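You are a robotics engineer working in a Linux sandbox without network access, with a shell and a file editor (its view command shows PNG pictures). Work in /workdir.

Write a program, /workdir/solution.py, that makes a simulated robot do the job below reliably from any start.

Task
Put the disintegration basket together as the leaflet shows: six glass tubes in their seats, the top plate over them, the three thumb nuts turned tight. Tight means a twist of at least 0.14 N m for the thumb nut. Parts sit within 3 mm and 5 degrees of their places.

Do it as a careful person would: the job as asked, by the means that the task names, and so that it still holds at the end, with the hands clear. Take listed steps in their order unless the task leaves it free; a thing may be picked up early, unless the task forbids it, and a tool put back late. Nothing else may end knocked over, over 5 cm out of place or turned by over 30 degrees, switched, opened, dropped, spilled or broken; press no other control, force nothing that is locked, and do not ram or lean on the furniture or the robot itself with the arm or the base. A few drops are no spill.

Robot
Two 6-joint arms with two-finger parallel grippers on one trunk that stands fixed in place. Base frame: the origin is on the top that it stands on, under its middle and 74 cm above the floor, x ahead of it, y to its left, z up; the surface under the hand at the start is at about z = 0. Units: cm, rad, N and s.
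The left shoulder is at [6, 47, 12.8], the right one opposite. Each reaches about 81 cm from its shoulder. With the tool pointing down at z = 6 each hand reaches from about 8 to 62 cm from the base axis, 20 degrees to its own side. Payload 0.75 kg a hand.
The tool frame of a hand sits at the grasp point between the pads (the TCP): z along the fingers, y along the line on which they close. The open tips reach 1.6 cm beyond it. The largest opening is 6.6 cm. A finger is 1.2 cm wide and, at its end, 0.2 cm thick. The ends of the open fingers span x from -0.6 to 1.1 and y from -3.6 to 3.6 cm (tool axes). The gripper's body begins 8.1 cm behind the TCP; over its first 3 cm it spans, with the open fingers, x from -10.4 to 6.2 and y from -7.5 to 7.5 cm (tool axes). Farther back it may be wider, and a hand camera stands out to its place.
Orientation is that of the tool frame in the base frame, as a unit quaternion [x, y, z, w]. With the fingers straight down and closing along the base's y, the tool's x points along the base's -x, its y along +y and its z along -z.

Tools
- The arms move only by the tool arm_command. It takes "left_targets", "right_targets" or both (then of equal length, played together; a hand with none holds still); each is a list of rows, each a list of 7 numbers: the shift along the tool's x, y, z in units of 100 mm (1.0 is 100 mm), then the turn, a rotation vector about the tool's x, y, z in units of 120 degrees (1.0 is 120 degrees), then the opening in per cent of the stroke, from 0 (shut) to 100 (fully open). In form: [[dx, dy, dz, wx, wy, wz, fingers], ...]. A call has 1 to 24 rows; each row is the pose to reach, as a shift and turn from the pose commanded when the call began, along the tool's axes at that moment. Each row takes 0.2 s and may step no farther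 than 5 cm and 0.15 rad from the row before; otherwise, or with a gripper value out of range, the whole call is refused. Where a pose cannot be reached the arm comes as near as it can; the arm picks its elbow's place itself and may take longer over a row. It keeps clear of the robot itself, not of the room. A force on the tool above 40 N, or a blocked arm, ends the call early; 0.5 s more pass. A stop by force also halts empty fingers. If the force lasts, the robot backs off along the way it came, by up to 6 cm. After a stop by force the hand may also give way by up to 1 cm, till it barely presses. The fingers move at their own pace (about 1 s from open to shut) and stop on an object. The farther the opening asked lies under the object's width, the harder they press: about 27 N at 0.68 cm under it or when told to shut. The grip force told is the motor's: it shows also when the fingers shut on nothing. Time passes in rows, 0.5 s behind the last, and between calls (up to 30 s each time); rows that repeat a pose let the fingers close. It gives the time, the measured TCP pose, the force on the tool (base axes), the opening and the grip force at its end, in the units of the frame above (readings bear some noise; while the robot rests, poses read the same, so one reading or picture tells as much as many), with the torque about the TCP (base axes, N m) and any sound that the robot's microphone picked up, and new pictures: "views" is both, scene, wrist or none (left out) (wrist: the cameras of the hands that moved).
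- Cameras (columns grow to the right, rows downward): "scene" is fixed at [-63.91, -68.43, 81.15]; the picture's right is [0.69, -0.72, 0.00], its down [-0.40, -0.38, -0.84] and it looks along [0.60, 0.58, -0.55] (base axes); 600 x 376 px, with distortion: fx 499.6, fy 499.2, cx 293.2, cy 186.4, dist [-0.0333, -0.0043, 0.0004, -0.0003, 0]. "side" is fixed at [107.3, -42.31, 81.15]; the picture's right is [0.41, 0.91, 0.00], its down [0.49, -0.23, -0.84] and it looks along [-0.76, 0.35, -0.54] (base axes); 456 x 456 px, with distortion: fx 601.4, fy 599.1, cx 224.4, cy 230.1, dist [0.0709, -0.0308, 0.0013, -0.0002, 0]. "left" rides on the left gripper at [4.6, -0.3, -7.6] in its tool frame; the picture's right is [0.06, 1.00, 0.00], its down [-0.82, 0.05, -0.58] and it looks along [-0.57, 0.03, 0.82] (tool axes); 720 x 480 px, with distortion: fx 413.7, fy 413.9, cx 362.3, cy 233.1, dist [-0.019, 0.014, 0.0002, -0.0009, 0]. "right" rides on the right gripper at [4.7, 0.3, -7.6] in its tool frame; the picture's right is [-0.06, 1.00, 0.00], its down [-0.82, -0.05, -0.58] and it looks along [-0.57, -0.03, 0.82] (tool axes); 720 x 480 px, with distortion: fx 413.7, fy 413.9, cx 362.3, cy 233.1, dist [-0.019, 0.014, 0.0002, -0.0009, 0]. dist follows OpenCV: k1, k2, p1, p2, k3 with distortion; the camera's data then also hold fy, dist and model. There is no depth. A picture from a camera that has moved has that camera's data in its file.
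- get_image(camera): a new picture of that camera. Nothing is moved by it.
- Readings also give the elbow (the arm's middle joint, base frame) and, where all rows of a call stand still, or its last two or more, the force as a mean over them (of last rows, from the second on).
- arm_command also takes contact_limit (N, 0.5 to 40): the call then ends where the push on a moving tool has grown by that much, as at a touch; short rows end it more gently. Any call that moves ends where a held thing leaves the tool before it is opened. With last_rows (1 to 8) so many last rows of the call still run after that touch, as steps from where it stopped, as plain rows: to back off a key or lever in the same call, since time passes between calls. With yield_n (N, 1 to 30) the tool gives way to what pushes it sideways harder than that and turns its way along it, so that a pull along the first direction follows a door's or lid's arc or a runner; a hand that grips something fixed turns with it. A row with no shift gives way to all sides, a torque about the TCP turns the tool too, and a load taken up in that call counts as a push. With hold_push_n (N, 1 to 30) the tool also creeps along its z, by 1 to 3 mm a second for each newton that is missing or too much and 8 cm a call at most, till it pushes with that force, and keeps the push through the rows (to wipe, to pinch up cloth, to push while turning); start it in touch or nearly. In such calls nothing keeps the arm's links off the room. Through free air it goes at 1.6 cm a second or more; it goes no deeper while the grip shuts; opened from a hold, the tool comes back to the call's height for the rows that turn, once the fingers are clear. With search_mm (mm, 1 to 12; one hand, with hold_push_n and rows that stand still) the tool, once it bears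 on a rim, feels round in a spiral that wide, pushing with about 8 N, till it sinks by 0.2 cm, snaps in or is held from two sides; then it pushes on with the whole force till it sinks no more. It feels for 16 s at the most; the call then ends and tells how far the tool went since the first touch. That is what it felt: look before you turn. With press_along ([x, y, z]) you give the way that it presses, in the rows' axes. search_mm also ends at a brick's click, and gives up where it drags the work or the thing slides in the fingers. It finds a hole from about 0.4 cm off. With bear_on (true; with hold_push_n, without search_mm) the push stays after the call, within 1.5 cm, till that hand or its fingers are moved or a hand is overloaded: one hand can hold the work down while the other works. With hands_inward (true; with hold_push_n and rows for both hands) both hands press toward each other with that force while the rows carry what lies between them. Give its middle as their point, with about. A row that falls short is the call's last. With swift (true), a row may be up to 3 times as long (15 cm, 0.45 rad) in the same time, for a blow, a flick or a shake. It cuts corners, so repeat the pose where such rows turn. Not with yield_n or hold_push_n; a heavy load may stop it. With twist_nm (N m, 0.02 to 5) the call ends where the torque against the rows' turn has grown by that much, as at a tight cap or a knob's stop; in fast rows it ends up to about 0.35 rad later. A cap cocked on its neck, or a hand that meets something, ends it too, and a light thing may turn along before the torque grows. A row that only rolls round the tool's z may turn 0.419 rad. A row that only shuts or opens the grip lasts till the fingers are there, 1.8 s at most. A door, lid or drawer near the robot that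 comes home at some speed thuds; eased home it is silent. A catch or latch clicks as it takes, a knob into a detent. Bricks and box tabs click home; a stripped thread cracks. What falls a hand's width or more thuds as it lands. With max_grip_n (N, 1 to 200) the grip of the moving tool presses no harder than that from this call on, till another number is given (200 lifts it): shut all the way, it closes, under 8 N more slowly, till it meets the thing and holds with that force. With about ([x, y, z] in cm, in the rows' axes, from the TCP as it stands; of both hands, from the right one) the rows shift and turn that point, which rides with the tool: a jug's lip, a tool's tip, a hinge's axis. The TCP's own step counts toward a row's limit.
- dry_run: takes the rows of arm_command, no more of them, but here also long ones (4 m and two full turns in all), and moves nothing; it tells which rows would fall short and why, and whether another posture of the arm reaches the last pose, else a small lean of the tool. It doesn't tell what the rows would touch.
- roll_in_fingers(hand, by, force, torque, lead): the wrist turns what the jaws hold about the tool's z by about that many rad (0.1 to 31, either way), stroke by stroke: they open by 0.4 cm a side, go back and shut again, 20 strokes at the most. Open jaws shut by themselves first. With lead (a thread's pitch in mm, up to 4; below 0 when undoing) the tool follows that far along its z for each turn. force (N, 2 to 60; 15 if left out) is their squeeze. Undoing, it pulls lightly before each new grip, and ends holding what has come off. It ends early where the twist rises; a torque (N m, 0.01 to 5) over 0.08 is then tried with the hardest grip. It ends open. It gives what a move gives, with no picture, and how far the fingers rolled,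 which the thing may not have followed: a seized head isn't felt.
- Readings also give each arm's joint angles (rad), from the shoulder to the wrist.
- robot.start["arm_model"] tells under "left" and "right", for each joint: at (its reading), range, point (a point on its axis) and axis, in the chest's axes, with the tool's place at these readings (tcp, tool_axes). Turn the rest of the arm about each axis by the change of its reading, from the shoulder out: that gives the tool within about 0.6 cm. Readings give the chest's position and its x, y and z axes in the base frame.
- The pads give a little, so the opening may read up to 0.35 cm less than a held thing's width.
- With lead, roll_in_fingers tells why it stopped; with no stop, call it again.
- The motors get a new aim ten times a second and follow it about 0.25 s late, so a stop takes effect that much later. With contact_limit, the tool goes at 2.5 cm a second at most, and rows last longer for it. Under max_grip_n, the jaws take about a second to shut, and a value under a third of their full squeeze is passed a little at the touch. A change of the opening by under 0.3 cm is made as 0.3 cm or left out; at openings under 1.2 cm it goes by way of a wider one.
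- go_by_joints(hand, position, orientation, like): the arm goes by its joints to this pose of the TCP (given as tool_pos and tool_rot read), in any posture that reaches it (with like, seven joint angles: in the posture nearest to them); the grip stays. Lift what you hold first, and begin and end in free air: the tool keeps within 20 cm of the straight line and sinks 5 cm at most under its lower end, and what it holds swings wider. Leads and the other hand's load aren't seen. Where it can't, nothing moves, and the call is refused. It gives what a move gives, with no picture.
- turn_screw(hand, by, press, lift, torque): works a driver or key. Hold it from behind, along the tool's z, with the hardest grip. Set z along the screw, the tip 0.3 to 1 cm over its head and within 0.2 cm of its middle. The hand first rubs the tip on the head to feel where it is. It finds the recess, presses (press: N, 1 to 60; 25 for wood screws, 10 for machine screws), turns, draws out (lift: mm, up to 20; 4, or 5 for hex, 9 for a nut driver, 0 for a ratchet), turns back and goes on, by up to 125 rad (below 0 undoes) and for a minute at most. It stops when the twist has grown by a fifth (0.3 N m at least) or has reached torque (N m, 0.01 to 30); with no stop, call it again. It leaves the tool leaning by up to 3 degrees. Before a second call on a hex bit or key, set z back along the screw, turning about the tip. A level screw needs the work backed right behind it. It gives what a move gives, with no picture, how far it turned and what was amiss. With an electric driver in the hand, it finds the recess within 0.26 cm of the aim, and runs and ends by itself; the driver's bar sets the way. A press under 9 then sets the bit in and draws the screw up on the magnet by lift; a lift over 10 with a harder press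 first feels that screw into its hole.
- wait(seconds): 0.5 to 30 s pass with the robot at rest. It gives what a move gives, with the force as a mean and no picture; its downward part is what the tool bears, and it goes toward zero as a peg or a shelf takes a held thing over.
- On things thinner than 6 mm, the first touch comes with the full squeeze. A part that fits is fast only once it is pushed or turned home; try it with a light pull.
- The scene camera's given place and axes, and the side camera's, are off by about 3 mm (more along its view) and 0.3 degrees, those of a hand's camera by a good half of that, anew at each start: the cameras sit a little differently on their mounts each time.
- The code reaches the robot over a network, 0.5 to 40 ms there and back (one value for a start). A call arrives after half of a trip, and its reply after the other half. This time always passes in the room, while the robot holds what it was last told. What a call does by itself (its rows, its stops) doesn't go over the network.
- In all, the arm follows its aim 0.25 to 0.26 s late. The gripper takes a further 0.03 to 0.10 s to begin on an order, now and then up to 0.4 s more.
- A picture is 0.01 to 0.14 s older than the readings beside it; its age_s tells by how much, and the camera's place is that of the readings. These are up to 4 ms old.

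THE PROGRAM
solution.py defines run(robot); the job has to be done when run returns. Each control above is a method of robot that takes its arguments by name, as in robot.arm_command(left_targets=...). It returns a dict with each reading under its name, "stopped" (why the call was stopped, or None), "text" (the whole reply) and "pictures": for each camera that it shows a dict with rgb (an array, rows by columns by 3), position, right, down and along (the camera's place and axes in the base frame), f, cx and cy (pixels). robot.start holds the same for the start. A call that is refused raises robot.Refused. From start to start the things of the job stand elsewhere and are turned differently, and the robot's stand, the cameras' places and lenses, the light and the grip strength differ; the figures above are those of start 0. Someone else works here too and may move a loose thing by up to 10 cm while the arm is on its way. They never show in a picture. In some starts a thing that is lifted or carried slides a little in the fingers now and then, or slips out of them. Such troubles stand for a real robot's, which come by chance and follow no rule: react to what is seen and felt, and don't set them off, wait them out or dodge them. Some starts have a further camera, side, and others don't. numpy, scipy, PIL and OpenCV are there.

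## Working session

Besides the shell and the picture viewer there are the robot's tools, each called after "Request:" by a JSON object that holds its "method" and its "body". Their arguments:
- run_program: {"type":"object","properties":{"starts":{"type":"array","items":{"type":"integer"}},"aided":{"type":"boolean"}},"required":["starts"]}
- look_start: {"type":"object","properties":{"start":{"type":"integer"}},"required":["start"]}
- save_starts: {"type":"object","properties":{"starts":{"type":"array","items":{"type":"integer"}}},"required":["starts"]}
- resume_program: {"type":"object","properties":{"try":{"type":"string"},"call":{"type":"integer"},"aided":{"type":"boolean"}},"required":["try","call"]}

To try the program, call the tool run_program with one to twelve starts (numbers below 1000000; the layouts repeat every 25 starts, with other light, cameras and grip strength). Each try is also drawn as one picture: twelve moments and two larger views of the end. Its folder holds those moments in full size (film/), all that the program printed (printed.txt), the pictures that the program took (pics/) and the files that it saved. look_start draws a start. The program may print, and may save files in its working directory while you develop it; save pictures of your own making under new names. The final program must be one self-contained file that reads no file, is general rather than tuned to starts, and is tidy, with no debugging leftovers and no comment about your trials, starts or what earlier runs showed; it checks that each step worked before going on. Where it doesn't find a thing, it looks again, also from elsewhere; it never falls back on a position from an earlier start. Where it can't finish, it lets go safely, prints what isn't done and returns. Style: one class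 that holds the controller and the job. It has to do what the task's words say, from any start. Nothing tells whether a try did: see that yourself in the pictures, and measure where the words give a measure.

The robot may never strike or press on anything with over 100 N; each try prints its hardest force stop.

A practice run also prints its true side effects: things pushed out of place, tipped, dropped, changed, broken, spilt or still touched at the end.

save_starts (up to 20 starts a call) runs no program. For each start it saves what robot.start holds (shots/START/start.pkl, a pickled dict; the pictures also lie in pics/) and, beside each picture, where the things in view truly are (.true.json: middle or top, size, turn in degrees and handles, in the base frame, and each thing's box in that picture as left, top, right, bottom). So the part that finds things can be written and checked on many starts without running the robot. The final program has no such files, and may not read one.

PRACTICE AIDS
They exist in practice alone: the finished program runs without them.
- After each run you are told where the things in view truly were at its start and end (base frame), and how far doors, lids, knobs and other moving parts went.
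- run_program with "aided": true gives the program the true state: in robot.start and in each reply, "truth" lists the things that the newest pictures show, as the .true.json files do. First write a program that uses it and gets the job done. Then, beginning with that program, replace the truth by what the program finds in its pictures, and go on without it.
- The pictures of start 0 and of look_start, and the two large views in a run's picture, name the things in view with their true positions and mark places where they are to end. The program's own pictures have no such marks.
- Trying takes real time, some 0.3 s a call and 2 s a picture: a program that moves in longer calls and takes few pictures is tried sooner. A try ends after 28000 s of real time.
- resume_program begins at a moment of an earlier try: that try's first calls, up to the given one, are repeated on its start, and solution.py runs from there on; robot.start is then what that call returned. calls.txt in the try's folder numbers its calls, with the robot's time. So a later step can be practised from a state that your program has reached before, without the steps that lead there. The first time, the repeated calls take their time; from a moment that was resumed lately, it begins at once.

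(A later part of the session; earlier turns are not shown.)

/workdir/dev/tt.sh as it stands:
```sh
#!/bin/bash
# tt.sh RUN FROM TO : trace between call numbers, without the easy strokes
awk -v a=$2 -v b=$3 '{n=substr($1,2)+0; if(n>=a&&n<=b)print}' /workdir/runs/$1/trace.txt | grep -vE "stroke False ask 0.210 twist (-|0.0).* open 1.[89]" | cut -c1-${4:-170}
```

Request:
{"method": "run_program", "body": {"starts": [31,40,2,7,9,11,12,23,24,20], "aided": true}}

```text
start 31: the program ran to its end; ended at 1640 s after 1129 calls; force stops 0; side effects: none; picture: runs/042_start31/film.png
truly, at the start (base frame, cm): basket frame middle [15.1, 5.2, 4.6], turned -17.0 degrees; basket tube middle [4.3, 26.8, 3.9], turned -127.0 degrees; basket tube middle [3.4, 17.7, 1.2], turned 90.0 degrees; basket tube middle [13.1, 18.0, 4.7], turned -93.0 degrees; basket tube middle [18.1, 36.4, 1.2], turned -4.0 degrees; basket tube middle [17.2, 22.4, 4.7], turned -117.0 degrees; basket tube middle [18.7, 17.7, 4.7], turned -93.0 degrees; basket top plate middle [13.8, -18.8, 3.2], turned -60.0 degrees; thumb nut middle [5.3, -30.6, 0.6], turned -127.0 degrees; thumb nut middle [14.9, -36.4, 0.6], turned 82.0 degrees; thumb nut middle [19.4, -32.6, 1.4], turned -87.0 degrees; basket leaflet middle [43.8, 1.8, 13.3], turned -108.0 degrees; basket tube holder middle [15.4, 23.7, 1.0], turned -93.0 degrees; top plate holder middle [15.0, -25.5, 0.4], turned -90.0 degrees; label tape roll middle [59.0, 49.0, 1.0], turned -90.0 degrees
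truly, at the end (base frame, cm): basket frame middle [15.5, 5.2, 4.6], turned -130.0 degrees; basket tube middle [17.4, 7.4, 4.3], turned -72.0 degrees; basket tube middle [13.6, 3.0, 4.3], turned 56.0 degrees; basket tube middle [16.5, 2.5, 4.3], turned -98.0 degrees; basket tube middle [18.4, 4.7, 4.3], turned -76.0 degrees; basket tube middle [12.6, 5.8, 4.3], turned 52.0 degrees; basket tube middle [14.5, 8.0, 4.3], turned 45.0 degrees; basket top plate middle [15.5, 5.2, 9.9], turned -130.0 degrees; thumb nut middle [16.2, 9.1, 8.8], turned 76.0 degrees; thumb nut middle [18.5, 2.7, 8.8], turned 119.0 degrees; thumb nut middle [11.8, 3.9, 8.8], turned -161.0 degrees; top plate holder middle [15.0, -25.5, 0.4], turned -90.0 degrees; basket tube holder middle [15.4, 23.7, 1.0], turned -93.0 degrees; basket leaflet middle [43.8, 1.8, 13.3], turned -108.0 degrees
Looking again: there is no room for the hand
The basket is put together.
END (6, True, {0, 1, 2}, {0, 1, 2}) troubles 1 calls 1129 sim 1640 real 2538 cpu 75

start 40: the program ran to its end; ended at 1462 s after 1041 calls; force stops 0; side effects: none; picture: runs/042_start40/film.png
truly, at the start (base frame, cm): basket frame middle [16.9, 3.6, 4.6], turned 100.0 degrees; basket tube middle [19.2, 32.1, 2.1], turned 122.0 degrees; basket tube middle [15.9, 18.0, 3.9], turned -106.0 degrees; basket tube middle [15.1, 24.2, 4.7], turned -62.0 degrees; basket tube middle [25.7, 29.9, 2.0], turned 70.0 degrees; basket tube middle [23.6, 25.7, 4.7], turned 107.0 degrees; basket tube middle [23.0, 14.5, 1.2], turned 177.0 degrees; basket top plate middle [18.0, -12.2, 3.2], turned -6.0 degrees; thumb nut middle [17.8, -34.4, 0.6], turned 81.0 degrees; thumb nut middle [25.8, -18.5, 1.4], turned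 -122.0 degrees; thumb nut middle [26.3, -30.8, 0.6], turned -139.0 degrees; basket leaflet middle [47.7, -1.1, 13.3], turned -99.0 degrees; top plate holder middle [21.6, -17.8, 0.4], turned -104.0 degrees; basket tube holder middle [20.0, 28.5, 1.0], turned -90.0 degrees
truly, at the end (base frame, cm): basket frame middle [14.6, 6.5, 4.6], turned -10.0 degrees; basket tube middle [15.6, 3.7, 4.3], turned 6.0 degrees; basket tube middle [12.7, 4.3, 4.3], turned -111.0 degrees; basket tube middle [13.6, 9.2, 4.3], turned 136.0 degrees; basket tube middle [16.5, 8.6, 4.3], turned 30.0 degrees; basket tube middle [11.7, 7.0, 4.3], turned 40.0 degrees; basket tube middle [17.4, 5.9, 4.3], turned 46.0 degrees; basket top plate middle [14.6, 6.5, 9.9], turned -131.0 degrees; thumb nut middle [15.3, 10.3, 8.8], turned 110.0 degrees; thumb nut middle [10.9, 5.1, 8.9], turned 19.0 degrees; thumb nut middle [17.6, 3.9, 8.8], turned -49.0 degrees; basket tube holder middle [20.0, 28.5, 1.0], turned -90.0 degrees; top plate holder middle [21.6, -17.8, 0.4], turned -104.0 degrees
The basket is put together.
END (6, True, {0, 1, 2}, {0, 1, 2}) troubles 0 calls 1041 sim 1462 real 2030 cpu 70

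start 2: the program ran to its end; ended at 1513 s after 1054 calls; force stops 0; side effects: none; picture: runs/042_start2/film.png
truly, at the start (base frame, cm): basket frame middle [21.0, 4.1, 4.6], turned 137.0 degrees; basket tube middle [14.5, 35.3, 4.7], turned -123.0 degrees; basket tube middle [18.0, 28.5, 4.7], turned -90.0 degrees; basket tube middle [21.1, 17.9, 3.9], turned -31.0 degrees; basket tube middle [29.7, 40.5, 1.2], turned -44.0 degrees; basket tube middle [31.5, 36.0, 1.2], turned 96.0 degrees; basket tube middle [13.1, 18.3, 3.9], turned 135.0 degrees; basket top plate middle [18.5, -14.2, 3.2], turned 16.0 degrees; thumb nut middle [9.8, -26.4, 0.6], turned -84.0 degrees; thumb nut middle [23.5, -28.8, 1.4], turned -157.0 degrees; thumb nut middle [23.2, -24.3, 1.4], turned -71.0 degrees; basket leaflet middle [46.2, 6.4, 13.3], turned -78.0 degrees; top plate holder middle [18.3, -22.3, 0.4], turned -71.0 degrees; basket tube holder middle [20.0, 28.5, 1.0], turned -90.0 degrees
truly, at the end (base frame, cm): basket frame middle [17.0, 4.7, 4.6], turned 129.0 degrees; basket tube middle [19.9, 5.2, 4.3], turned -141.0 degrees; basket tube middle [18.8, 2.5, 4.3], turned -158.0 degrees; basket tube middle [16.0, 2.0, 4.3], turned -142.0 degrees; basket tube middle [14.2, 4.3, 4.3], turned -149.0 degrees; basket tube middle [18.0, 7.5, 4.3], turned 153.0 degrees; basket tube middle [15.2, 7.0, 4.3], turned 140.0 degrees; basket top plate middle [17.0, 4.7, 9.8], turned 9.0 degrees; thumb nut middle [16.4, 8.6, 8.8], turned 67.0 degrees; thumb nut middle [20.7, 3.3, 8.8], turned -136.0 degrees; thumb nut middle [13.9, 2.3, 8.8], turned -121.0 degrees; basket tube holder middle [20.0, 28.5, 1.0], turned -90.0 degrees; top plate holder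 middle [18.3, -22.3, 0.4], turned -71.0 degrees; basket leaflet middle [46.2, 6.4, 13.3], turned -78.0 degrees
Looking again: a nut was not found
The basket is put together.
END (6, True, {0, 1, 2}, {0, 1, 2}) troubles 1 calls 1054 sim 1513 real 2289 cpu 71

start 7: the program ran to its end; ended at 1963 s after 1413 calls; force stops 0; side effects: none; picture: runs/042_start7/film.png
truly, at the start (base frame, cm): basket frame middle [17.5, 10.3, 4.6], turned 93.0 degrees; basket tube middle [17.5, 38.3, 3.9], turned 176.0 degrees; basket tube middle [15.2, 18.3, 3.9], turned -162.0 degrees; basket tube middle [17.0, 26.7, 4.7], turned -42.0 degrees; basket tube middle [26.9, 39.2, 3.9], turned -146.0 degrees; basket tube middle [25.7, 30.3, 4.7], turned -124.0 degrees; basket tube middle [25.2, 17.8, 3.9], turned 85.0 degrees; basket top plate middle [26.9, -18.1, 3.2], turned -88.0 degrees; thumb nut middle [7.8, -28.5, 0.6], turned -35.0 degrees; thumb nut middle [11.5, -13.5, 0.6], turned 25.0 degrees; thumb nut middle [24.7, -29.7, 1.4], turned -1.0 degrees; basket leaflet middle [43.3, 11.1, 13.3], turned -84.0 degrees; top plate holder middle [20.9, -24.3, 0.4], turned -97.0 degrees; basket tube holder middle [20.0, 28.5, 1.0], turned -90.0 degrees
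truly, at the end (base frame, cm): basket frame middle [13.9, 5.9, 4.6], turned -16.0 degrees; basket tube middle [16.7, 5.1, 4.3], turned 66.0 degrees; basket tube middle [13.3, 8.7, 4.3], turned 168.0 degrees; basket tube middle [14.6, 3.1, 4.3], turned -162.0 degrees; basket tube middle [16.0, 7.9, 4.3], turned -177.0 degrees; basket tube middle [11.8, 3.9, 4.3], turned 74.0 degrees; basket tube middle [11.2, 6.7, 4.3], turned -134.0 degrees; basket top plate middle [13.9, 5.9, 9.9], turned -136.0 degrees; thumb nut middle [15.0, 9.7, 8.8], turned -2.0 degrees; thumb nut middle [16.7, 3.1, 8.8], turned 38.0 degrees; thumb nut middle [10.1, 5.0, 8.8], turned -91.0 degrees; basket tube holder middle [20.0, 28.5, 1.0], turned -90.0 degrees; top plate holder middle [20.9, -24.3, 0.4], turned -97.0 degrees; basket leaflet middle [43.3, 11.1, 13.3], turned -84.0 degrees
Looking again: a nut does not sit on its stud
Looking again: the nut is not where it was
Looking again: a nut is not seen on its stud
The basket is put together.
END (6, True, {0, 1, 2}, {0, 1, 2}) troubles 3 calls 1413 sim 1962 real 2874 cpu 84

start 9: the program ran to its end; ended at 1491 s after 1084 calls; force stops 0; side effects: none; picture: runs/042_start9/film.png
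truly, at the start (base frame, cm): basket frame middle [25.0, -1.0, 4.6], turned 107.0 degrees; basket tube middle [8.7, 29.3, 3.9], turned 51.0 degrees; basket tube middle [21.4, 18.5, 4.7], turned -120.0 degrees; basket tube middle [18.0, 12.7, 4.7], turned -90.0 degrees; basket tube middle [31.4, 26.0, 1.2], turned -88.0 degrees; basket tube middle [8.6, 20.4, 1.3], turned 90.0 degrees; basket tube middle [23.2, 8.4, 3.9], turned -127.0 degrees; basket top plate middle [25.2, -21.0, 3.2], turned 26.0 degrees; thumb nut middle [17.0, -37.5, 1.4], turned 100.0 degrees; thumb nut middle [23.3, -38.1, 1.4], turned -49.0 degrees; thumb nut middle [16.6, -26.8, 1.4], turned 146.0 degrees; basket leaflet middle [44.5, -3.9, 13.3], turned -93.0 degrees; basket tube holder middle [20.0, 18.5, 1.0], turned -90.0 degrees; top plate holder middle [20.8, -29.8, 0.4], turned -83.0 degrees
truly, at the end (base frame, cm): basket frame middle [13.9, 4.6, 4.6], turned -11.0 degrees; basket tube middle [16.7, 4.0, 4.3], turned -136.0 degrees; basket tube middle [11.1, 5.2, 4.3], turned 4.0 degrees; basket tube middle [12.0, 2.4, 4.3], turned -144.0 degrees; basket tube middle [14.8, 1.9, 4.3], turned 71.0 degrees; basket tube middle [15.8, 6.8, 4.3], turned -67.0 degrees; basket tube middle [13.0, 7.4, 4.3], turned 12.0 degrees; basket top plate middle [13.9, 4.6, 9.9], turned -11.0 degrees; thumb nut middle [16.8, 2.0, 8.8], turned 115.0 degrees; thumb nut middle [14.6, 8.5, 8.8], turned 141.0 degrees; thumb nut middle [10.1, 3.3, 8.8], turned -15.0 degrees; top plate holder middle [20.8, -29.8, 0.4], turned -83.0 degrees; basket tube holder middle [20.0, 18.5, 1.0], turned -90.0 degrees; basket leaflet middle [44.5, -3.9, 13.3], turned -93.0 degrees
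The basket is put together.
END (6, True, {0, 1, 2}, {0, 1, 2}) troubles 0 calls 1084 sim 1491 real 2323 cpu 63

start 11: the program ran to its end; ended at 1530 s after 1081 calls; force stops 0; side effects: none; picture: runs/042_start11/film.png
truly, at the start (base frame, cm): basket frame middle [24.3, -7.2, 4.6], turned 33.0 degrees; basket tube middle [13.7, 32.5, 3.9], turned 142.0 degrees; basket tube middle [23.5, 18.7, 4.7], turned 87.0 degrees; basket tube middle [9.3, 18.1, 1.2], turned -88.0 degrees; basket tube middle [29.5, 31.6, 1.3], turned 132.0 degrees; basket tube middle [14.0, 9.0, 3.9], turned -18.0 degrees; basket tube middle [27.0, 8.1, 3.9], turned 50.0 degrees; basket top plate middle [17.2, -24.9, 3.2], turned 171.0 degrees; thumb nut middle [10.8, -33.7, 0.6], turned -167.0 degrees; thumb nut middle [23.7, -39.7, 1.4], turned -27.0 degrees; thumb nut middle [26.1, -34.1, 1.4], turned 152.0 degrees; basket leaflet middle [43.5, -11.4, 13.3], turned -94.0 degrees; basket tube holder middle [20.5, 20.7, 1.0], turned -90.0 degrees; top plate holder middle [20.0, -30.5, 0.4], turned -90.0 degrees; lens wipe box middle [64.0, -56.0, 3.5], turned -97.0 degrees
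truly, at the end (base frame, cm): basket frame middle [17.6, 5.1, 4.6], turned -18.0 degrees; basket tube middle [14.8, 6.0, 4.3], turned -74.0 degrees; basket tube middle [15.4, 3.2, 4.3], turned 87.0 degrees; basket tube middle [20.3, 4.2, 4.3], turned 148.0 degrees; basket tube middle [16.9, 7.9, 4.3], turned -61.0 degrees; basket tube middle [19.7, 7.0, 4.3], turned -78.0 degrees; basket tube middle [18.1, 2.3, 4.3], turned 81.0 degrees; basket top plate middle [17.6, 5.1, 9.8], turned 102.0 degrees; thumb nut middle [20.2, 2.1, 8.8], turned -154.0 degrees; thumb nut middle [18.8, 8.8, 8.8], turned 75.0 degrees; thumb nut middle [13.7, 4.2, 8.8], turned 77.0 degrees; top plate holder middle [20.0, -30.5, 0.4], turned -90.0 degrees; basket tube holder middle [20.5, 20.7, 1.0], turned -90.0 degrees; basket leaflet middle [43.5, -11.4, 13.3], turned -94.0 degrees
Looking again: a nut does not come tight
The basket is put together.
END (6, True, {0, 1, 2}, {0, 1, 2}) troubles 1 calls 1081 sim 1530 real 2277 cpu 71

start 12: the program ran to its end; ended at 1405 s after 1053 calls; force stops 0; side effects: none; picture: runs/042_start12/film.png
truly, at the start (base frame, cm): basket frame middle [14.7, -4.6, 4.6], turned -72.0 degrees; basket tube middle [9.1, 25.3, 3.9], turned 177.0 degrees; basket tube middle [8.3, 17.0, 1.3], turned 94.0 degrees; basket tube middle [23.8, 7.6, 3.9], turned 75.0 degrees; basket tube middle [14.3, 20.4, 4.7], turned -43.0 degrees; basket tube middle [23.6, 18.5, 4.7], turned -90.0 degrees; basket tube middle [18.8, 32.7, 1.2], turned 0.0 degrees; basket top plate middle [12.6, -28.9, 3.1], turned 127.0 degrees; thumb nut middle [17.6, -39.9, 1.4], turned 121.0 degrees; thumb nut middle [23.4, -28.0, 1.4], turned 55.0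 degrees; thumb nut middle [26.8, -36.8, 1.4], turned 174.0 degrees; basket leaflet middle [47.9, -12.6, 13.3], turned -71.0 degrees; top plate holder middle [20.6, -31.3, 0.4], turned -72.0 degrees; basket tube holder middle [20.0, 18.5, 1.0], turned -90.0 degrees
truly, at the end (base frame, cm): basket frame middle [18.6, -1.4, 4.6], turned 43.0 degrees; basket tube middle [19.3, -4.3, 4.3], turned -6.0 degrees; basket tube middle [16.5, -3.4, 4.3], turned -63.0 degrees; basket tube middle [18.0, 1.4, 4.3], turned -180.0 degrees; basket tube middle [21.4, -2.3, 4.3], turned -62.0 degrees; basket tube middle [20.7, 0.5, 4.3], turned -68.0 degrees; basket tube middle [15.9, -0.6, 4.3], turned 72.0 degrees; basket top plate middle [18.6, -1.4, 9.9], turned -77.0 degrees; thumb nut middle [17.6, -39.9, 1.4], turned 121.0 degrees; thumb nut middle [22.5, -0.5, 8.8], turned 151.0 degrees; thumb nut middle [22.4, -32.2, 1.4], turned 176.0 degrees; top plate holder middle [20.6, -31.3, 0.4], turned -72.0 degrees; basket tube holder middle [20.0, 18.5, 1.0], turned -90.0 degrees; basket leaflet middle [47.9, -12.6, 13.3], turned -71.0 degrees; lens wipe box middle [64.0, -56.0, 3.5], turned -97.0 degrees
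Looking again: a nut does not come tight
Looking again: stopped in row 3 (left hand): the held thing left the tool; the commanded pose is now the measured one
Looking again: the helping fingers do not get round the stud
Looking again: a nut does not come tight
END (6, True, {1}, {1}) troubles 5 calls 1053 sim 1405 real 1774 cpu 80

start 23: the program ran to its end; ended at 1221 s after 874 calls; force stops 0; side effects: none; picture: runs/042_start23/film.png
truly, at the start (base frame, cm): basket frame middle [15.6, -5.1, 4.6], turned 20.0 degrees; basket tube middle [-8.9, 26.3, 1.3], turned -180.0 degrees; basket tube middle [4.8, 21.4, 1.3], turned -80.0 degrees; basket tube middle [16.1, 17.9, 4.7], turned -78.0 degrees; basket tube middle [18.6, 29.3, 4.7], turned -90.0 degrees; basket tube middle [20.9, 22.8, 4.7], turned 85.0 degrees; basket tube middle [19.5, 12.5, 3.9], turned 45.0 degrees; basket top plate middle [19.8, -19.4, 3.2], turned -28.0 degrees; thumb nut middle [1.7, -29.2, 0.6], turned 130.0 degrees; thumb nut middle [10.4, -19.3, 1.4], turned -119.0 degrees; thumb nut middle [15.4, -31.4, 1.4], turned 36.0 degrees; basket leaflet middle [39.0, 9.4, 13.3], turned -91.0 degrees; top plate holder middle [15.1, -26.6, 0.4], turned -93.0 degrees; basket tube holder middle [15.0, 23.5, 1.0], turned -90.0 degrees; label tape roll middle [59.0, 49.0, 1.0], turned -90.0 degrees
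truly, at the end (base frame, cm): basket frame middle [14.9, 1.7, 4.6], turned 72.0 degrees; basket tube middle [15.8, 4.5, 4.3], turned -152.0 degrees; basket tube middle [12.0, 1.1, 4.3], turned -73.0 degrees; basket tube middle [14.0, -1.0, 4.3], turned -143.0 degrees; basket tube middle [17.7, 2.3, 4.3], turned -96.0 degrees; basket tube middle [12.9, 3.9, 4.3], turned 116.0 degrees; basket tube middle [16.8, -0.4, 4.3], turned -4.0 degrees; basket top plate middle [14.9, 1.7, 9.9], turned 72.0 degrees; thumb nut middle [1.7, -29.2, 0.6], turned 130.0 degrees; thumb nut middle [10.4, -19.3, 1.4], turned -119.0 degrees; thumb nut middle [15.7, -2.1, 8.8], turned 34.0 degrees; basket leaflet middle [39.0, 9.4, 13.3], turned -91.0 degrees; basket tube holder middle [15.0, 23.5, 1.0], turned -90.0 degrees; top plate holder middle [15.1, -26.6, 0.4], turned -93.0 degrees
Looking again: the fingers missed the tube
Looking again: there is no free spot on the table
Looking again: the fingers missed the tube
Looking again: there is no room for the hand
END (6, True, {1}, set()) troubles 5 calls 874 sim 1221 real 1483 cpu 109

start 24: the program ran to its end; ended at 1456 s after 1013 calls; force stops 0; side effects: none; picture: runs/042_start24/film.png
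truly, at the start (base frame, cm): basket frame middle [16.3, 2.7, 4.6], turned -47.0 degrees; basket tube middle [-0.6, 33.8, 3.9], turned 40.0 degrees; basket tube middle [17.4, 33.6, 3.9], turned 164.0 degrees; basket tube middle [17.1, 10.3, 1.9], turned -2.0 degrees; basket tube middle [21.6, 33.5, 3.9], turned -179.0 degrees; basket tube middle [20.2, 21.4, 4.7], turned 54.0 degrees; basket tube middle [22.7, 9.5, 1.2], turned -157.0 degrees; basket top plate middle [16.2, -15.8, 2.9], turned -126.0 degrees; thumb nut middle [4.0, -30.2, 0.6], turned 140.0 degrees; thumb nut middle [20.9, -25.6, 1.4], turned -31.0 degrees; thumb nut middle [21.3, -32.4, 1.4], turned 73.0 degrees; basket leaflet middle [43.7, -4.9, 13.3], turned -99.0 degrees; basket tube holder middle [15.0, 23.5, 1.0], turned -90.0 degrees; top plate holder middle [15.9, -27.0, 0.4], turned -92.0 degrees; label tape roll middle [59.0, 49.0, 1.0], turned -90.0 degrees
truly, at the end (base frame, cm): basket frame middle [17.1, 3.1, 4.6], turned -157.0 degrees; basket tube middle [17.5, 6.0, 4.3], turned -66.0 degrees; basket tube middle [16.7, 0.3, 4.3], turned -155.0 degrees; basket tube middle [14.4, 2.0, 4.3], turned -127.0 degrees; basket tube middle [19.7, 4.2, 4.3], turned -16.0 degrees; basket tube middle [14.8, 4.9, 4.3], turned -154.0 degrees; basket tube middle [19.4, 1.4, 4.3], turned 0.0 degrees; basket top plate middle [17.1, 3.1, 9.9], turned 83.0 degrees; thumb nut middle [19.5, 6.3, 8.8], turned -131.0 degrees; thumb nut middle [13.1, 3.6, 8.8], turned -129.0 degrees; thumb nut middle [18.6, -0.5, 8.8], turned 45.0 degrees; top plate holder middle [15.9, -27.0, 0.4], turned -92.0 degrees; basket tube holder middle [15.0, 23.5, 1.0], turned -90.0 degrees; basket leaflet middle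 [43.7, -4.9, 13.3], turned -99.0 degrees
The basket is put together.
END (6, True, {0, 1, 2}, {0, 1, 2}) troubles 0 calls 1013 sim 1456 real 2346 cpu 63

start 20: the program ran to its end; ended at 1938 s after 1373 calls; force stops 0; side effects: none; picture: runs/042_start20/film.png
truly, at the start (base frame, cm): basket frame middle [20.0, 2.4, 4.6], turned 53.0 degrees; basket tube middle [2.3, 34.1, 3.9], turned -66.0 degrees; basket tube middle [16.8, 18.5, 4.7], turned 99.0 degrees; basket tube middle [11.2, 15.0, 4.7], turned 3.0 degrees; basket tube middle [4.2, 22.0, 1.2], turned -96.0 degrees; basket tube middle [26.5, 22.9, 1.2], turned -95.0 degrees; basket tube middle [16.8, 26.3, 4.7], turned -92.0 degrees; basket top plate middle [9.3, -15.5, 3.2], turned -149.0 degrees; thumb nut middle [2.7, -29.2, 0.6], turned 180.0 degrees; thumb nut middle [14.6, -36.3, 0.6], turned -99.0 degrees; thumb nut middle [15.5, -28.8, 1.4], turned -93.0 degrees; basket leaflet middle [44.2, 4.0, 13.3], turned -94.0 degrees; basket tube holder middle [15.1, 22.1, 1.0], turned -95.0 degrees; top plate holder middle [11.7, -25.1, 0.4], turned -93.0 degrees; label tape roll middle [59.0, 49.0, 1.0], turned -90.0 degrees
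truly, at the end (base frame, cm): basket frame middle [15.9, 1.3, 4.6], turned 59.0 degrees; basket tube middle [14.5, -1.2, 4.3], turned -16.0 degrees; basket tube middle [13.0, 1.3, 4.3], turned 79.0 degrees; basket tube middle [17.4, 3.8, 4.3], turned 96.0 degrees; basket tube middle [18.8, 1.3, 4.3], turned -72.0 degrees; basket tube middle [14.5, 3.8, 4.3], turned 174.0 degrees; basket tube middle [17.3, -1.2, 4.3], turned 177.0 degrees; basket top plate middle [15.9, 1.3, 9.9], turned 179.0 degrees; thumb nut middle [12.5, 3.3, 8.8], turned -69.0 degrees; thumb nut middle [19.4, 3.2, 8.8], turned -23.0 degrees; thumb nut middle [15.8, -2.7, 8.8], turned -110.0 degrees; top plate holder middle [11.7, -25.1, 0.4], turned -93.0 degrees; basket tube holder middle [15.1, 22.1, 1.0], turned -95.0 degrees; basket leaflet middle [44.2, 4.0, 13.3], turned -94.0 degrees
Looking again: the tube does not go into its place
Looking again: a nut does not come tight
The basket is put together.
END (6, True, {0, 1, 2}, {0, 1, 2}) troubles 2 calls 1373 sim 1938 real 2818 cpu 96
```

```bash
cd /workdir; for s in 31 2 7 11 12 23 20; do echo == $s; grep TROUBLE runs/042_start$s/trace.txt | cut -c1-220; done; cd dev; ./tt.sh 042_start12 480 1060 190 | grep -v "grip .* 2.80" | cut -c1-170 | grep -v "see \|held\|found" | head -120
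```

```text
== 31
[875 1269s] TROUBLE there is no room for the hand ['next_nut:1975', 'put_nut_on:1982', 'best:1658']
== 2
[814 1160s] TROUBLE a nut was not found ['next_nut:1956']
== 7
[535 676s] TROUBLE a nut does not sit on its stud ['next_nut:1975', 'put_nut_on:1992']
[792 1053s] TROUBLE the nut is not where it was ['next_nut:1975', 'put_nut_on:1982', 'take:1692', 'reach_for:1678', 'relocate:1610']
[1022 1386s] TROUBLE a nut is not seen on its stud ['tighten:2077', 'screw:2121', 'see_nut:2029']
== 11
[741 1024s] TROUBLE a nut does not come tight ['tighten:2077', 'screw:2124']
== 12
[606 771s] TROUBLE a nut does not come tight ['tighten:2077', 'screw:2124']
[679 874s] TROUBLE stopped in row 3 (left hand): the held thing left the tool; the commanded pose is now the measured one ['tighten:2077', 'make_fork:2055', 'grip:1285', 'command:1194']
[770 993s] TROUBLE the helping fingers do not get round the stud ['tighten:2077', 'make_fork:2058']
[870 1135s] TROUBLE a nut does not come tight ['tighten:2077', 'screw:2124']
[1053 1405s] TROUBLE the nut is not where it was ['next_nut:1975', 'put_nut_on:1982', 'take:1692', 'reach_for:1678', 'relocate:1610']
== 23
[257 337s] TROUBLE the fingers missed the tube ['next_tube:1935', 'stand_tube:1915', 'turn_upright:1769', 'take:1696']
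[324 433s] TROUBLE there is no free spot on the table ['next_tube:1935', 'stand_tube:1915', 'turn_upright:1770', 'set_down:1751']
[412 559s] TROUBLE the fingers missed the tube ['next_tube:1935', 'stand_tube:1915', 'turn_upright:1769', 'take:1696']
[469 653s] TROUBLE there is no room for the hand ['next_tube:1935', 'stand_tube:1915', 'turn_upright:1769', 'take:1692', 'reach_for:1681']
[874 1221s] TROUBLE a nut is not seen on its stud ['tighten:2077', 'screw:2121', 'see_nut:2029']
== 20
[203 277s] TROUBLE the tube does not go into its place ['next_tube:1933', 'insert_tube:1896', 'mate:1824']
[990 1350s] TROUBLE a nut does not come tight ['tighten:2077', 'screw:2124']
[481 601s]   nut height 0.50 yaw 114 (([22.1, -3.3, 9.3], 152.0, 0), [([19.0, -0.9, 4.6], -7.0)])
[494 617s]   nut height 0.51 yaw 114 (([22.1, -3.3, 9.3], 152.0, 0), [([19.0, -0.9, 4.6], -7.0)])
[496 624s]   grip left 0.73 -> 1.44 [18.62  3.8   9.87]
[497 624s]   nut height 0.50 yaw 102 (([21.7, -3.9, 9.3], 143.0, 0), [([19.1, -0.9, 4.6], -20.0)])
[506 636s]   nut height 0.47 yaw 102 (([22.3, -4.4, 9.3], 8.0, 0), [([19.7, -1.4, 4.6], -19.0)])
[518 652s]   nut height 0.42 yaw 104 (([22.6, -4.1, 9.2], -142.0, 0), [([19.9, -1.3, 4.6], -16.0)])
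[530 668s]   nut height 0.39 yaw 106 (([22.9, -3.9, 9.2], 64.0, 0), [([20.0, -1.1, 4.6], -14.0)])
[542 683s]   nut height 0.33 yaw 106 (([23.0, -3.9, 9.2], -89.0, 0), [([20.2, -1.1, 4.6], -14.0)])
[552 698s]   nut height 0.32 yaw 108 (([23.3, -3.8, 9.1], 117.0, 0), [([20.3, -1.1, 4.6], -12.0)])
[563 713s]   nut height 0.26 yaw 108 (([23.4, -4.0, 9.1], -38.0, 0), [([20.5, -1.3, 4.6], -13.0)])
[574 727s]   nut height 0.22 yaw 108 (([23.6, -4.0, 9.0], 168.0, 0), [([20.6, -1.3, 4.6], -12.0)])
[585 742s]   nut height 0.19 yaw 110 (([23.7, -3.9, 9.0], 16.0, 0), [([20.7, -1.3, 4.6], -11.0)])
[596 758s]   nut height 0.18 yaw 110 (([23.8, -4.0, 9.0], -140.0, 0), [([20.8, -1.4, 4.6], -11.0)])
[606 771s]   nut height 0.13 yaw 110 (([23.9, -4.0, 8.9], 67.0, 0), [([20.9, -1.4, 4.6], -11.0)])
[606 771s] TROUBLE a nut does not come tight ['tighten:2077', 'screw:2124']
[606 771s]  recover
[608 774s]   grip left 1.60 -> 1.6 [18.44  3.71 10.06]
[611 778s]   grip right 3.57 -> 3.57 [23.03 -3.47 10.38]
[616 790s] survey
[665 855s] STEP 13 [0, 1, 2, 3, 4, 5] True {1} set() cpu 49
[665 855s]  tighten
[667 859s]   nut height 0.24 yaw 110 (([23.9, -4.0, 8.9], 67.0, 0), [([20.9, -1.4, 4.6], -11.0)])
[669 860s]   nut height 0.20 yaw 110 (([23.9, -4.0, 8.9], 67.0, 0), [([20.9, -1.4, 4.6], -11.0)])
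[677 872s]   nut height 0.19 yaw 110 (([23.9, -4.0, 8.9], 67.0, 0), [([20.9, -1.4, 4.6], -11.0)])
[679 874s]  recover
[681 876s]   grip left 1.56 -> 1.56 [20.31  3.14 10.31]
[684 880s]   grip right 3.57 -> 3.57 [23.11 -3.68 10.  ]
[689 892s] survey
[738 957s] STEP 14 [0, 1, 2, 3, 4, 5] True {1} set() cpu 55
[738 957s]  tighten
[740 961s]   nut height 0.17 yaw 101 (([24.0, -4.5, 8.9], 60.0, 0), [([21.4, -1.6, 4.6], -19.0)])
[743 963s]   nut height 0.15 yaw 101 (([24.0, -4.5, 8.9], 60.0, 0), [([21.4, -1.6, 4.6], -19.0)])
[757 981s]   nut height 0.18 yaw 107 (([24.8, -5.3, 8.9], 64.0, 0), [([21.9, -2.5, 4.6], -14.0)])
[763 986s]   nut height 0.15 yaw 111 (([25.5, -5.6, 8.9], 52.0, 0), [([22.4, -3.1, 4.6], -9.0)])
[770 993s]   nut height 0.15 yaw 113 (([25.8, -6.0, 8.9], 50.0, 0), [([22.6, -3.6, 4.6], -8.0)])
[770 993s] TROUBLE the helping fingers do not get round the stud ['tighten:2077', 'make_fork:2058']
[770 993s]  recover
[772 996s]   grip right 3.57 -> 3.57 [23.33 -4.24  9.82]
[776 1008s] survey
[825 1072s] STEP 15 [0, 1, 2, 3, 4, 5] True {1} set() cpu 61
[825 1072s]  tighten
[827 1076s]   nut height 0.18 yaw 113 (([25.8, -6.0, 8.9], 50.0, 0), [([22.6, -3.6, 4.6], -8.0)])
[829 1077s]   nut height 0.17 yaw 113 (([25.8, -6.0, 8.9], 50.0, 0), [([22.6, -3.6, 4.6], -8.0)])
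[838 1090s]   nut height 0.14 yaw 113 (([25.8, -6.0, 8.9], 50.0, 0), [([22.6, -3.6, 4.6], -8.0)])
[840 1092s]   grip left 0.73 -> 0.8 [22.    0.94 10.23]
[841 1092s]   nut height 0.17 yaw 107 (([26.0, -6.8, 8.9], 45.0, 0), [([23.1, -4.1, 4.6], -13.0)])
[851 1108s]   nut height 0.11 yaw 107 (([26.1, -6.7, 8.9], 131.0, 0), [([23.2, -4.0, 4.6], -13.0)])
[861 1122s]   nut height 0.06 yaw 107 (([26.1, -6.7, 8.8], -23.0, 0), [([23.2, -4.0, 4.6], -13.0)])
[870 1135s]   nut height 0.03 yaw 91 (([26.0, -6.8, 8.8], -175.0, 0), [([24.0, -3.3, 4.6], -30.0)])
[870 1135s] TROUBLE a nut does not come tight ['tighten:2077', 'screw:2124']
[870 1135s]  recover
[872 1137s]   grip left 1.60 -> 1.6 [21.84  0.8  10.13]
[875 1142s]   grip right 3.57 -> 3.57 [25.28 -6.26 10.24]
[879 1153s] survey
[928 1216s] STEP 16 [0, 1, 2, 3, 4, 5] True {1} set() cpu 68
[928 1216s]  tighten
[928 1216s]  shift_basket
[936 1231s]   grip left 0.00 -> 1.06 [23.16 -2.73 11.85]
[939 1236s]   press lag [0.29 0.06 0.04] F [  6.2 -15.1   0.1]
[941 1238s]   grip left 2.26 -> 2.28 [18.19 -1.41 11.93]
[954 1263s]  shift_basket
[967 1281s]   grip left 0.00 -> 1.06 [18.27 -1.43 11.59]
[970 1287s]   press lag [-0.04  0.01 -0.04] F [-3.9 15.5  0. ]
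[972 1289s]   grip left 2.26 -> 2.28 [18.3  -1.46 11.57]
[987 1318s]   nut height 0.18 yaw 170 (([22.9, -0.4, 8.8], -96.0, 0), [([19.2, -1.6, 4.6], 49.0)])
[992 1322s]   nut height 0.17 yaw 170 (([22.9, -0.4, 8.8], -96.0, 0), [([19.2, -1.6, 4.6], 49.0)])
[1000 1334s]   nut height 0.13 yaw 168 (([22.9, -0.4, 8.8], -96.0, 0), [([19.2, -1.6, 4.6], 49.0)])
[1002 1336s]   grip right 0.73 -> 0.76 [17.31 -5.56  9.89]
[1003 1336s]   nut height 0.15 yaw 170 (([22.9, -0.4, 8.8], -96.0, 0), [([19.2, -1.7, 4.6], 50.0)])
[1009 1345s]   stroke hard ask 0.200 angle 1.6 twist 0.150 open 1.82 
[1010 1345s]   nut height 0.15 yaw 168 (([22.9, -0.3, 8.8], -173.0, 0), [([19.1, -1.5, 4.6], 49.0)])
[1017 1353s]   stroke stopped ask 0.200 angle 0.9 twist -0.050 open 1.82 stopped in row 6 (left hand): the torque grew by the amount asked; the
[1018 1353s]   nut height 0.21 yaw 174 (([22.7, -0.2, 8.8], 167.0, 0), [([19.1, -1.8, 4.6], 53.0)])
[1027 1363s]   stroke stopped ask 0.200 angle 0.9 twist -0.010 open 1.82 stopped in row 4 (left hand): the torque grew by the amount asked; the
[1028 1363s]   nut height 0.18 yaw 168 (([22.7, -0.3, 8.8], 156.0, 0), [([19.0, -1.5, 4.6], 48.0)])
[1030 1366s]   grip right 1.76 -> 1.79 [15.94 -5.1   9.89]
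[1035 1376s]   grip left 3.81 -> 3.84 [22.03  0.21 10.45]
[1049 1402s] STEP 17 [0, 1, 2, 3, 4, 5] True {1} {1} cpu 79
[1051 1404s]  take nut z [ 0. -0. -1.] o 3.4 c -1.7
[1053 1405s]   relocate FAILED nut [ 26.64 -36.42   0.99]
[1053 1405s] TROUBLE the nut is not where it was ['next_nut:1975', 'put_nut_on:1982', 'take:1692', 'reach_for:1678', 'relocate:1610']
```

```bash
cd /workdir/dev && python vw.py 042_start12 494 497 757 870 raw
```

```text
(no output)
```

View /workdir/v/a.png

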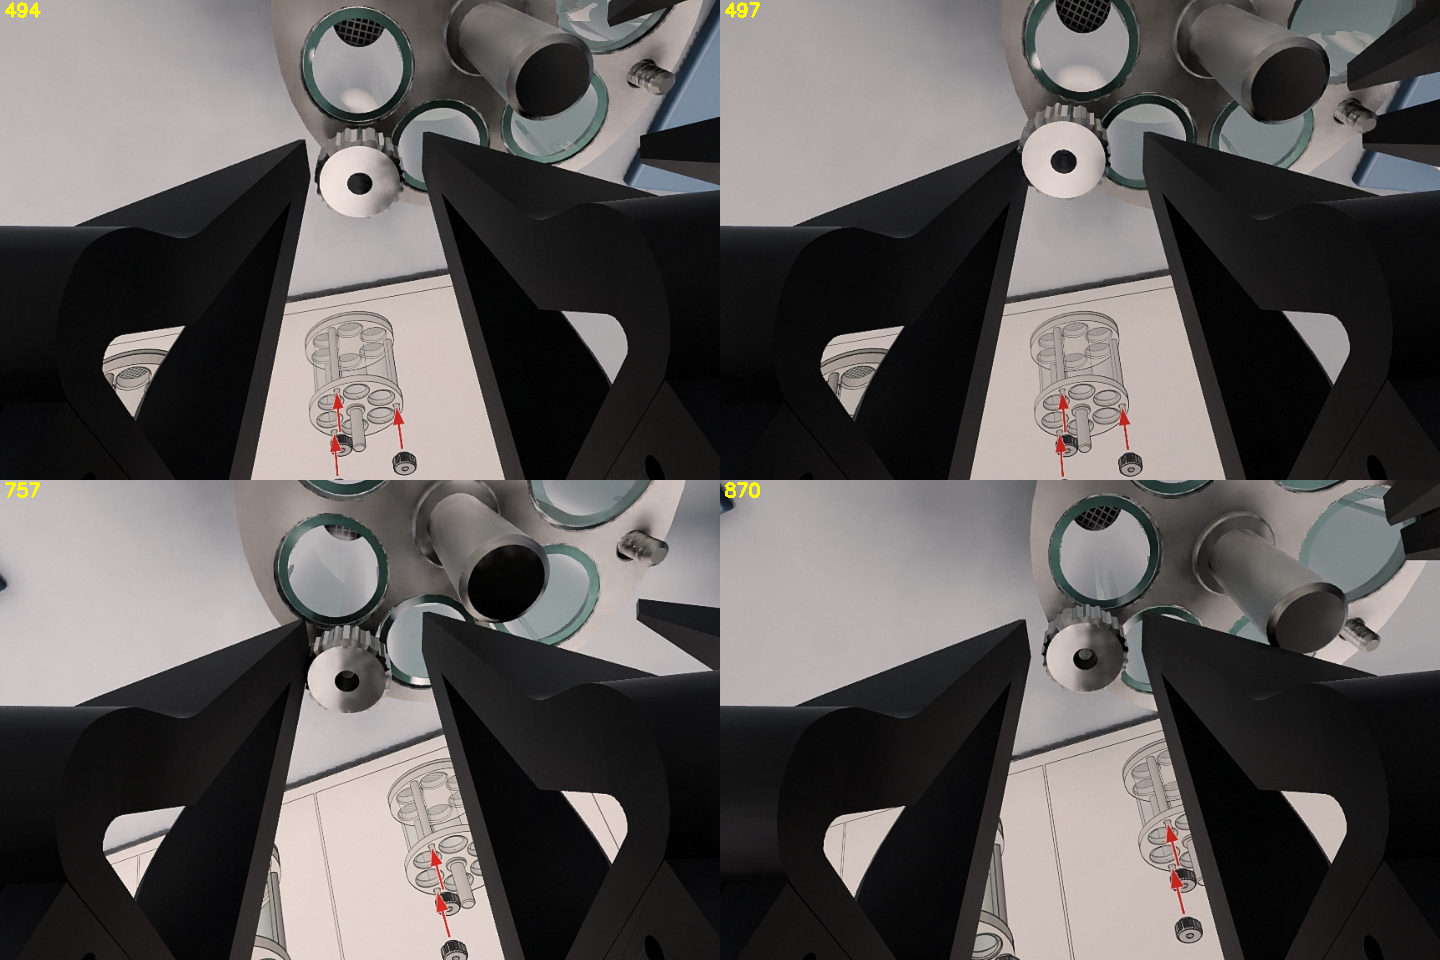

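```bash
cd /workdir/dev && cat e30.py harness.py | head -120; for s in 11 20; do ./tt.sh 042_start$s $([ $s = 11 ] && echo 600 741 || echo 850 990) 190 | grep -v "grip .* 2.80" | cut -c1-150 | grep -v "see \|held\|found" | tail -18; done
```

```text
from trace_ import *
def run(robot): go(robot,most=2,ck=open('/workdir/dev/ck.txt').read().strip())
import pickle, time, os
import numpy as np
class Proxy:
    """logs every call; pictures are not kept (they lie in pics/)"""
    def __init__(s,robot,name='log.pkl'):
        s.r=robot; s.start=robot.start; s.Refused=robot.Refused; s.n=0; s.f=open(name,'wb'); s.truth=robot.start.get('truth'); s.t0=time.time(); s.clock=0; s.recent=[]
        s.put(('start',{},s.slim(robot.start)))
    def slim(s,r):
        r=dict(r)
        if 'pictures' in r: r['pictures']={c:{k:v for k,v in p.items() if k!='rgb'} for c,p in r['pictures'].items()}
        return r
    def put(s,x): pickle.dump(x,s.f); s.f.flush()
    def __getattr__(s,name):
        def call(**k):
            try: r=getattr(s.r,name)(**k)
            except s.Refused as e:
                s.put((name,k,dict(refused=str(e)))); raise
            s.recent=s.recent[-5:]+[(k,s.slim(r))]; s.n+=1; s.put((name,k,s.slim(r))); s.clock=r.get('clock',s.clock)
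            if r.get('truth'): s.truth=r['truth']
            return r
        return call
def load(f):
    out=[]
    with open(f,'rb') as h:
        while True:
            try: out.append(pickle.load(h))
            except EOFError: return out
def slimview(v):
    import copy
    v=copy.copy(v)
    for a in ('layers','free','slopes'):
        if hasattr(v,a): delattr(v,a)
    return v
def save(j,R,tag,**extra):
    d={k:v for k,v in j.__dict__.items() if k!='robot'}
    pickle.dump((d,extra),open(f'ck_{tag}.pkl','wb')); print('checkpoint',tag,'call',R.n)
def restore(cls,R,path):
    j=cls.__new__(cls); d,extra=pickle.load(open(path,'rb')); j.__dict__.update(d); j.robot=R
    return j,extra
def overlay(v,T,model,im=None):
    import main,cv2
    im=v.rgb[:,:,::-1].copy() if im is None else im
    M,E,px,n=main.visible_edges(main.prepared(v),T,model)
    if len(E):
        off,ok=main.search_edges(v,px,n,E[:,9],3)
        for p,g in zip(px,ok&(abs(off)<1+.5*(abs(E[:,9])>1))): im[int(round(p[1])),int(round(p[0]))]=(0,255,0) if g else (0,0,255)
    return im
def pack(v):
    import cv2
    v=slimview(v); v.png=cv2.imencode('.png',v.rgb)[1]; del v.rgb; return v
def unpack(v):
    import cv2
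    if not hasattr(v,'rgb'): v.rgb=cv2.imdecode(v.png,1)
    return v
def true_pose(t):
    """pose of a part from its truth record (axis direction unknown for tilted ones)"""
    import main
    c=np.array(t['centre']); h={'basket tube':3.9,'thumb nut':.6,'basket top plate':2.35,'basket frame':4.6}[t['name']]
    R=main.turn(np.radians(t['yaw'])*main.Z)
    return main.pose(R,c-h*main.Z)
def true_foot(L):
    import main
    t=[t for t in L if 'leaf' in t['name']][0]; y=np.radians(t['yaw']+90); c=np.array(t['centre'])*(1,1,0)
    return main.flat_pose(*(c-9.65*main.polar(y)),y)
DATA={s:f'/workdir/runs/017_start{s}' for s in (0,6,15,17)}; DATA.update({s:f'/workdir/runs/018_start{s}' for s in (1,4,10,14,21,22,23,24)})
def views(s,tags=('cal','survey')):
    V=pickle.load(open(DATA[s]+'/views.pkl','rb'))
    return [unpack(v) for v in V if (v.tag if isinstance(v.tag,str) else v.tag[0]) in tags]
def shift(s):
    import lay
    d,_=pickle.load(open(DATA[s]+'/ck_cal.pkl','rb'))
    return np.r_[d['frame'].pose[:2,3]-[t['centre'] for t in lay.layout(s) if t['name']=='basket frame'][0][:2],0]
[639 868s]   nut height 0.54 yaw -135 (([21.7, -3.1, 9.3], 78.0, 0), [([18.9, -0.3, 4.6], -134.0)])
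[647 880s]   nut height 0.58 yaw -135 (([21.7, -3.1, 9.3], 78.0, 0), [([18.9, -0.3, 4.6], -134.0)])
[649 883s]   grip left 2.21 -> 2.18 [19.82  3.89  9.87]
[650 883s]   nut height 0.57 yaw -135 (([21.8, -3.1, 9.3], 77.0, 0), [([19.0, -0.3, 4.6], -135.0)])
[663 901s]   nut height 0.51 yaw -135 (([21.9, -3.2, 9.2], 161.0, 0), [([19.1, -0.4, 4.6], -135.0)])
[674 918s]   nut height 0.46 yaw -137 (([21.9, -3.1, 9.2], -110.0, 0), [([19.1, -0.3, 4.6], -136.0)])
[683 932s]   nut height 0.39 yaw -137 (([21.8, -3.1, 9.1], -20.0, 0), [([19.0, -0.2, 4.6], -136.0)])
[692 946s]   nut height 0.37 yaw -135 (([21.8, -3.0, 9.1], 68.0, 0), [([19.0, -0.2, 4.6], -136.0)])
[702 962s]   nut height 0.26 yaw -135 (([21.8, -3.0, 9.0], 160.0, 0), [([19.0, -0.2, 4.6], -135.0)])
[712 978s]   nut height 0.19 yaw -135 (([21.9, -3.0, 8.9], -110.0, 0), [([19.1, -0.2, 4.6], -134.0)])
[721 992s]   nut height 0.14 yaw -135 (([21.9, -3.0, 8.9], -19.0, 0), [([19.1, -0.3, 4.6], -134.0)])
[729 1006s]   nut height 0.07 yaw -135 (([21.9, -3.0, 8.8], 69.0, 0), [([19.1, -0.2, 4.6], -134.0)])
[735 1018s]   stroke hard ask 0.200 angle 0.9 twist 0.130 open 1.82 
[736 1018s]   nut height 0.07 yaw -143 (([21.2, -2.8, 8.8], -12.0, 0), [([18.8, 0.3, 4.6], -142.0)])
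[740 1024s]   stroke hard ask 0.200 angle 0.9 twist 0.180 open 1.82 
[741 1024s]   nut height 0.02 yaw -155 (([20.0, -2.1, 8.8], -38.0, 0), [([18.3, 1.4, 4.6], -154.0)])
[741 1024s] TROUBLE a nut does not come tight ['tighten:2077', 'screw:2124']
[741 1024s]  recover
[873 1172s]   nut height 0.52 yaw 110 (([15.7, 0.9, 9.3], 60.0, 0), [([19.5, 2.2, 4.6], 110.0)])
[875 1174s]   nut height 0.50 yaw 110 (([15.7, 0.9, 9.3], 60.0, 0), [([19.5, 2.2, 4.6], 110.0)])
[884 1186s]   nut height 0.48 yaw 110 (([15.7, 0.9, 9.3], 60.0, 0), [([19.5, 2.2, 4.6], 110.0)])
[886 1189s]   grip left 0.73 -> 0.82 [20.58  6.15  9.97]
[887 1189s]   nut height 0.49 yaw 110 (([15.8, 0.9, 9.3], 60.0, 0), [([19.5, 2.2, 4.6], 109.0)])
[897 1205s]   nut height 0.44 yaw 110 (([15.5, 0.5, 9.2], 147.0, 0), [([19.2, 1.8, 4.6], 109.0)])
[906 1220s]   nut height 0.39 yaw 110 (([15.5, 0.3, 9.2], -127.0, 0), [([19.2, 1.6, 4.6], 109.0)])
[916 1236s]   nut height 0.31 yaw 110 (([15.4, 0.2, 9.1], -41.0, 0), [([19.2, 1.5, 4.6], 109.0)])
[925 1250s]   nut height 0.25 yaw 108 (([15.3, 0.2, 9.1], 46.0, 0), [([19.0, 1.4, 4.6], 108.0)])
[934 1264s]   nut height 0.23 yaw 108 (([15.3, 0.1, 9.0], 133.0, 0), [([19.1, 1.3, 4.6], 108.0)])
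[943 1278s]   nut height 0.11 yaw 108 (([15.3, 0.1, 8.9], -137.0, 0), [([19.1, 1.3, 4.6], 108.0)])
[954 1294s]   nut height 0.14 yaw 108 (([15.2, 0.1, 8.9], 70.0, 0), [([19.0, 1.3, 4.6], 108.0)])
[963 1308s]   nut height 0.04 yaw 106 (([15.1, 0.3, 8.8], 158.0, 0), [([18.9, 1.4, 4.6], 106.0)])
[972 1322s]   nut height 0.00 yaw 108 (([15.2, 0.3, 8.8], 12.0, 0), [([19.0, 1.4, 4.6], 107.0)])
[981 1336s]   nut height -0.00 yaw 112 (([16.0, 0.4, 8.8], -113.0, 0), [([17.0, -3.4, 4.6], 15.0)])
[990 1350s]   nut height -0.03 yaw 142 (([15.5, 0.5, 8.8], 107.0, 0), [([12.3, 2.7, 4.6], -125.0)])
[990 1350s] TROUBLE a nut does not come tight ['tighten:2077', 'screw:2124']
[990 1350s]  recover
```

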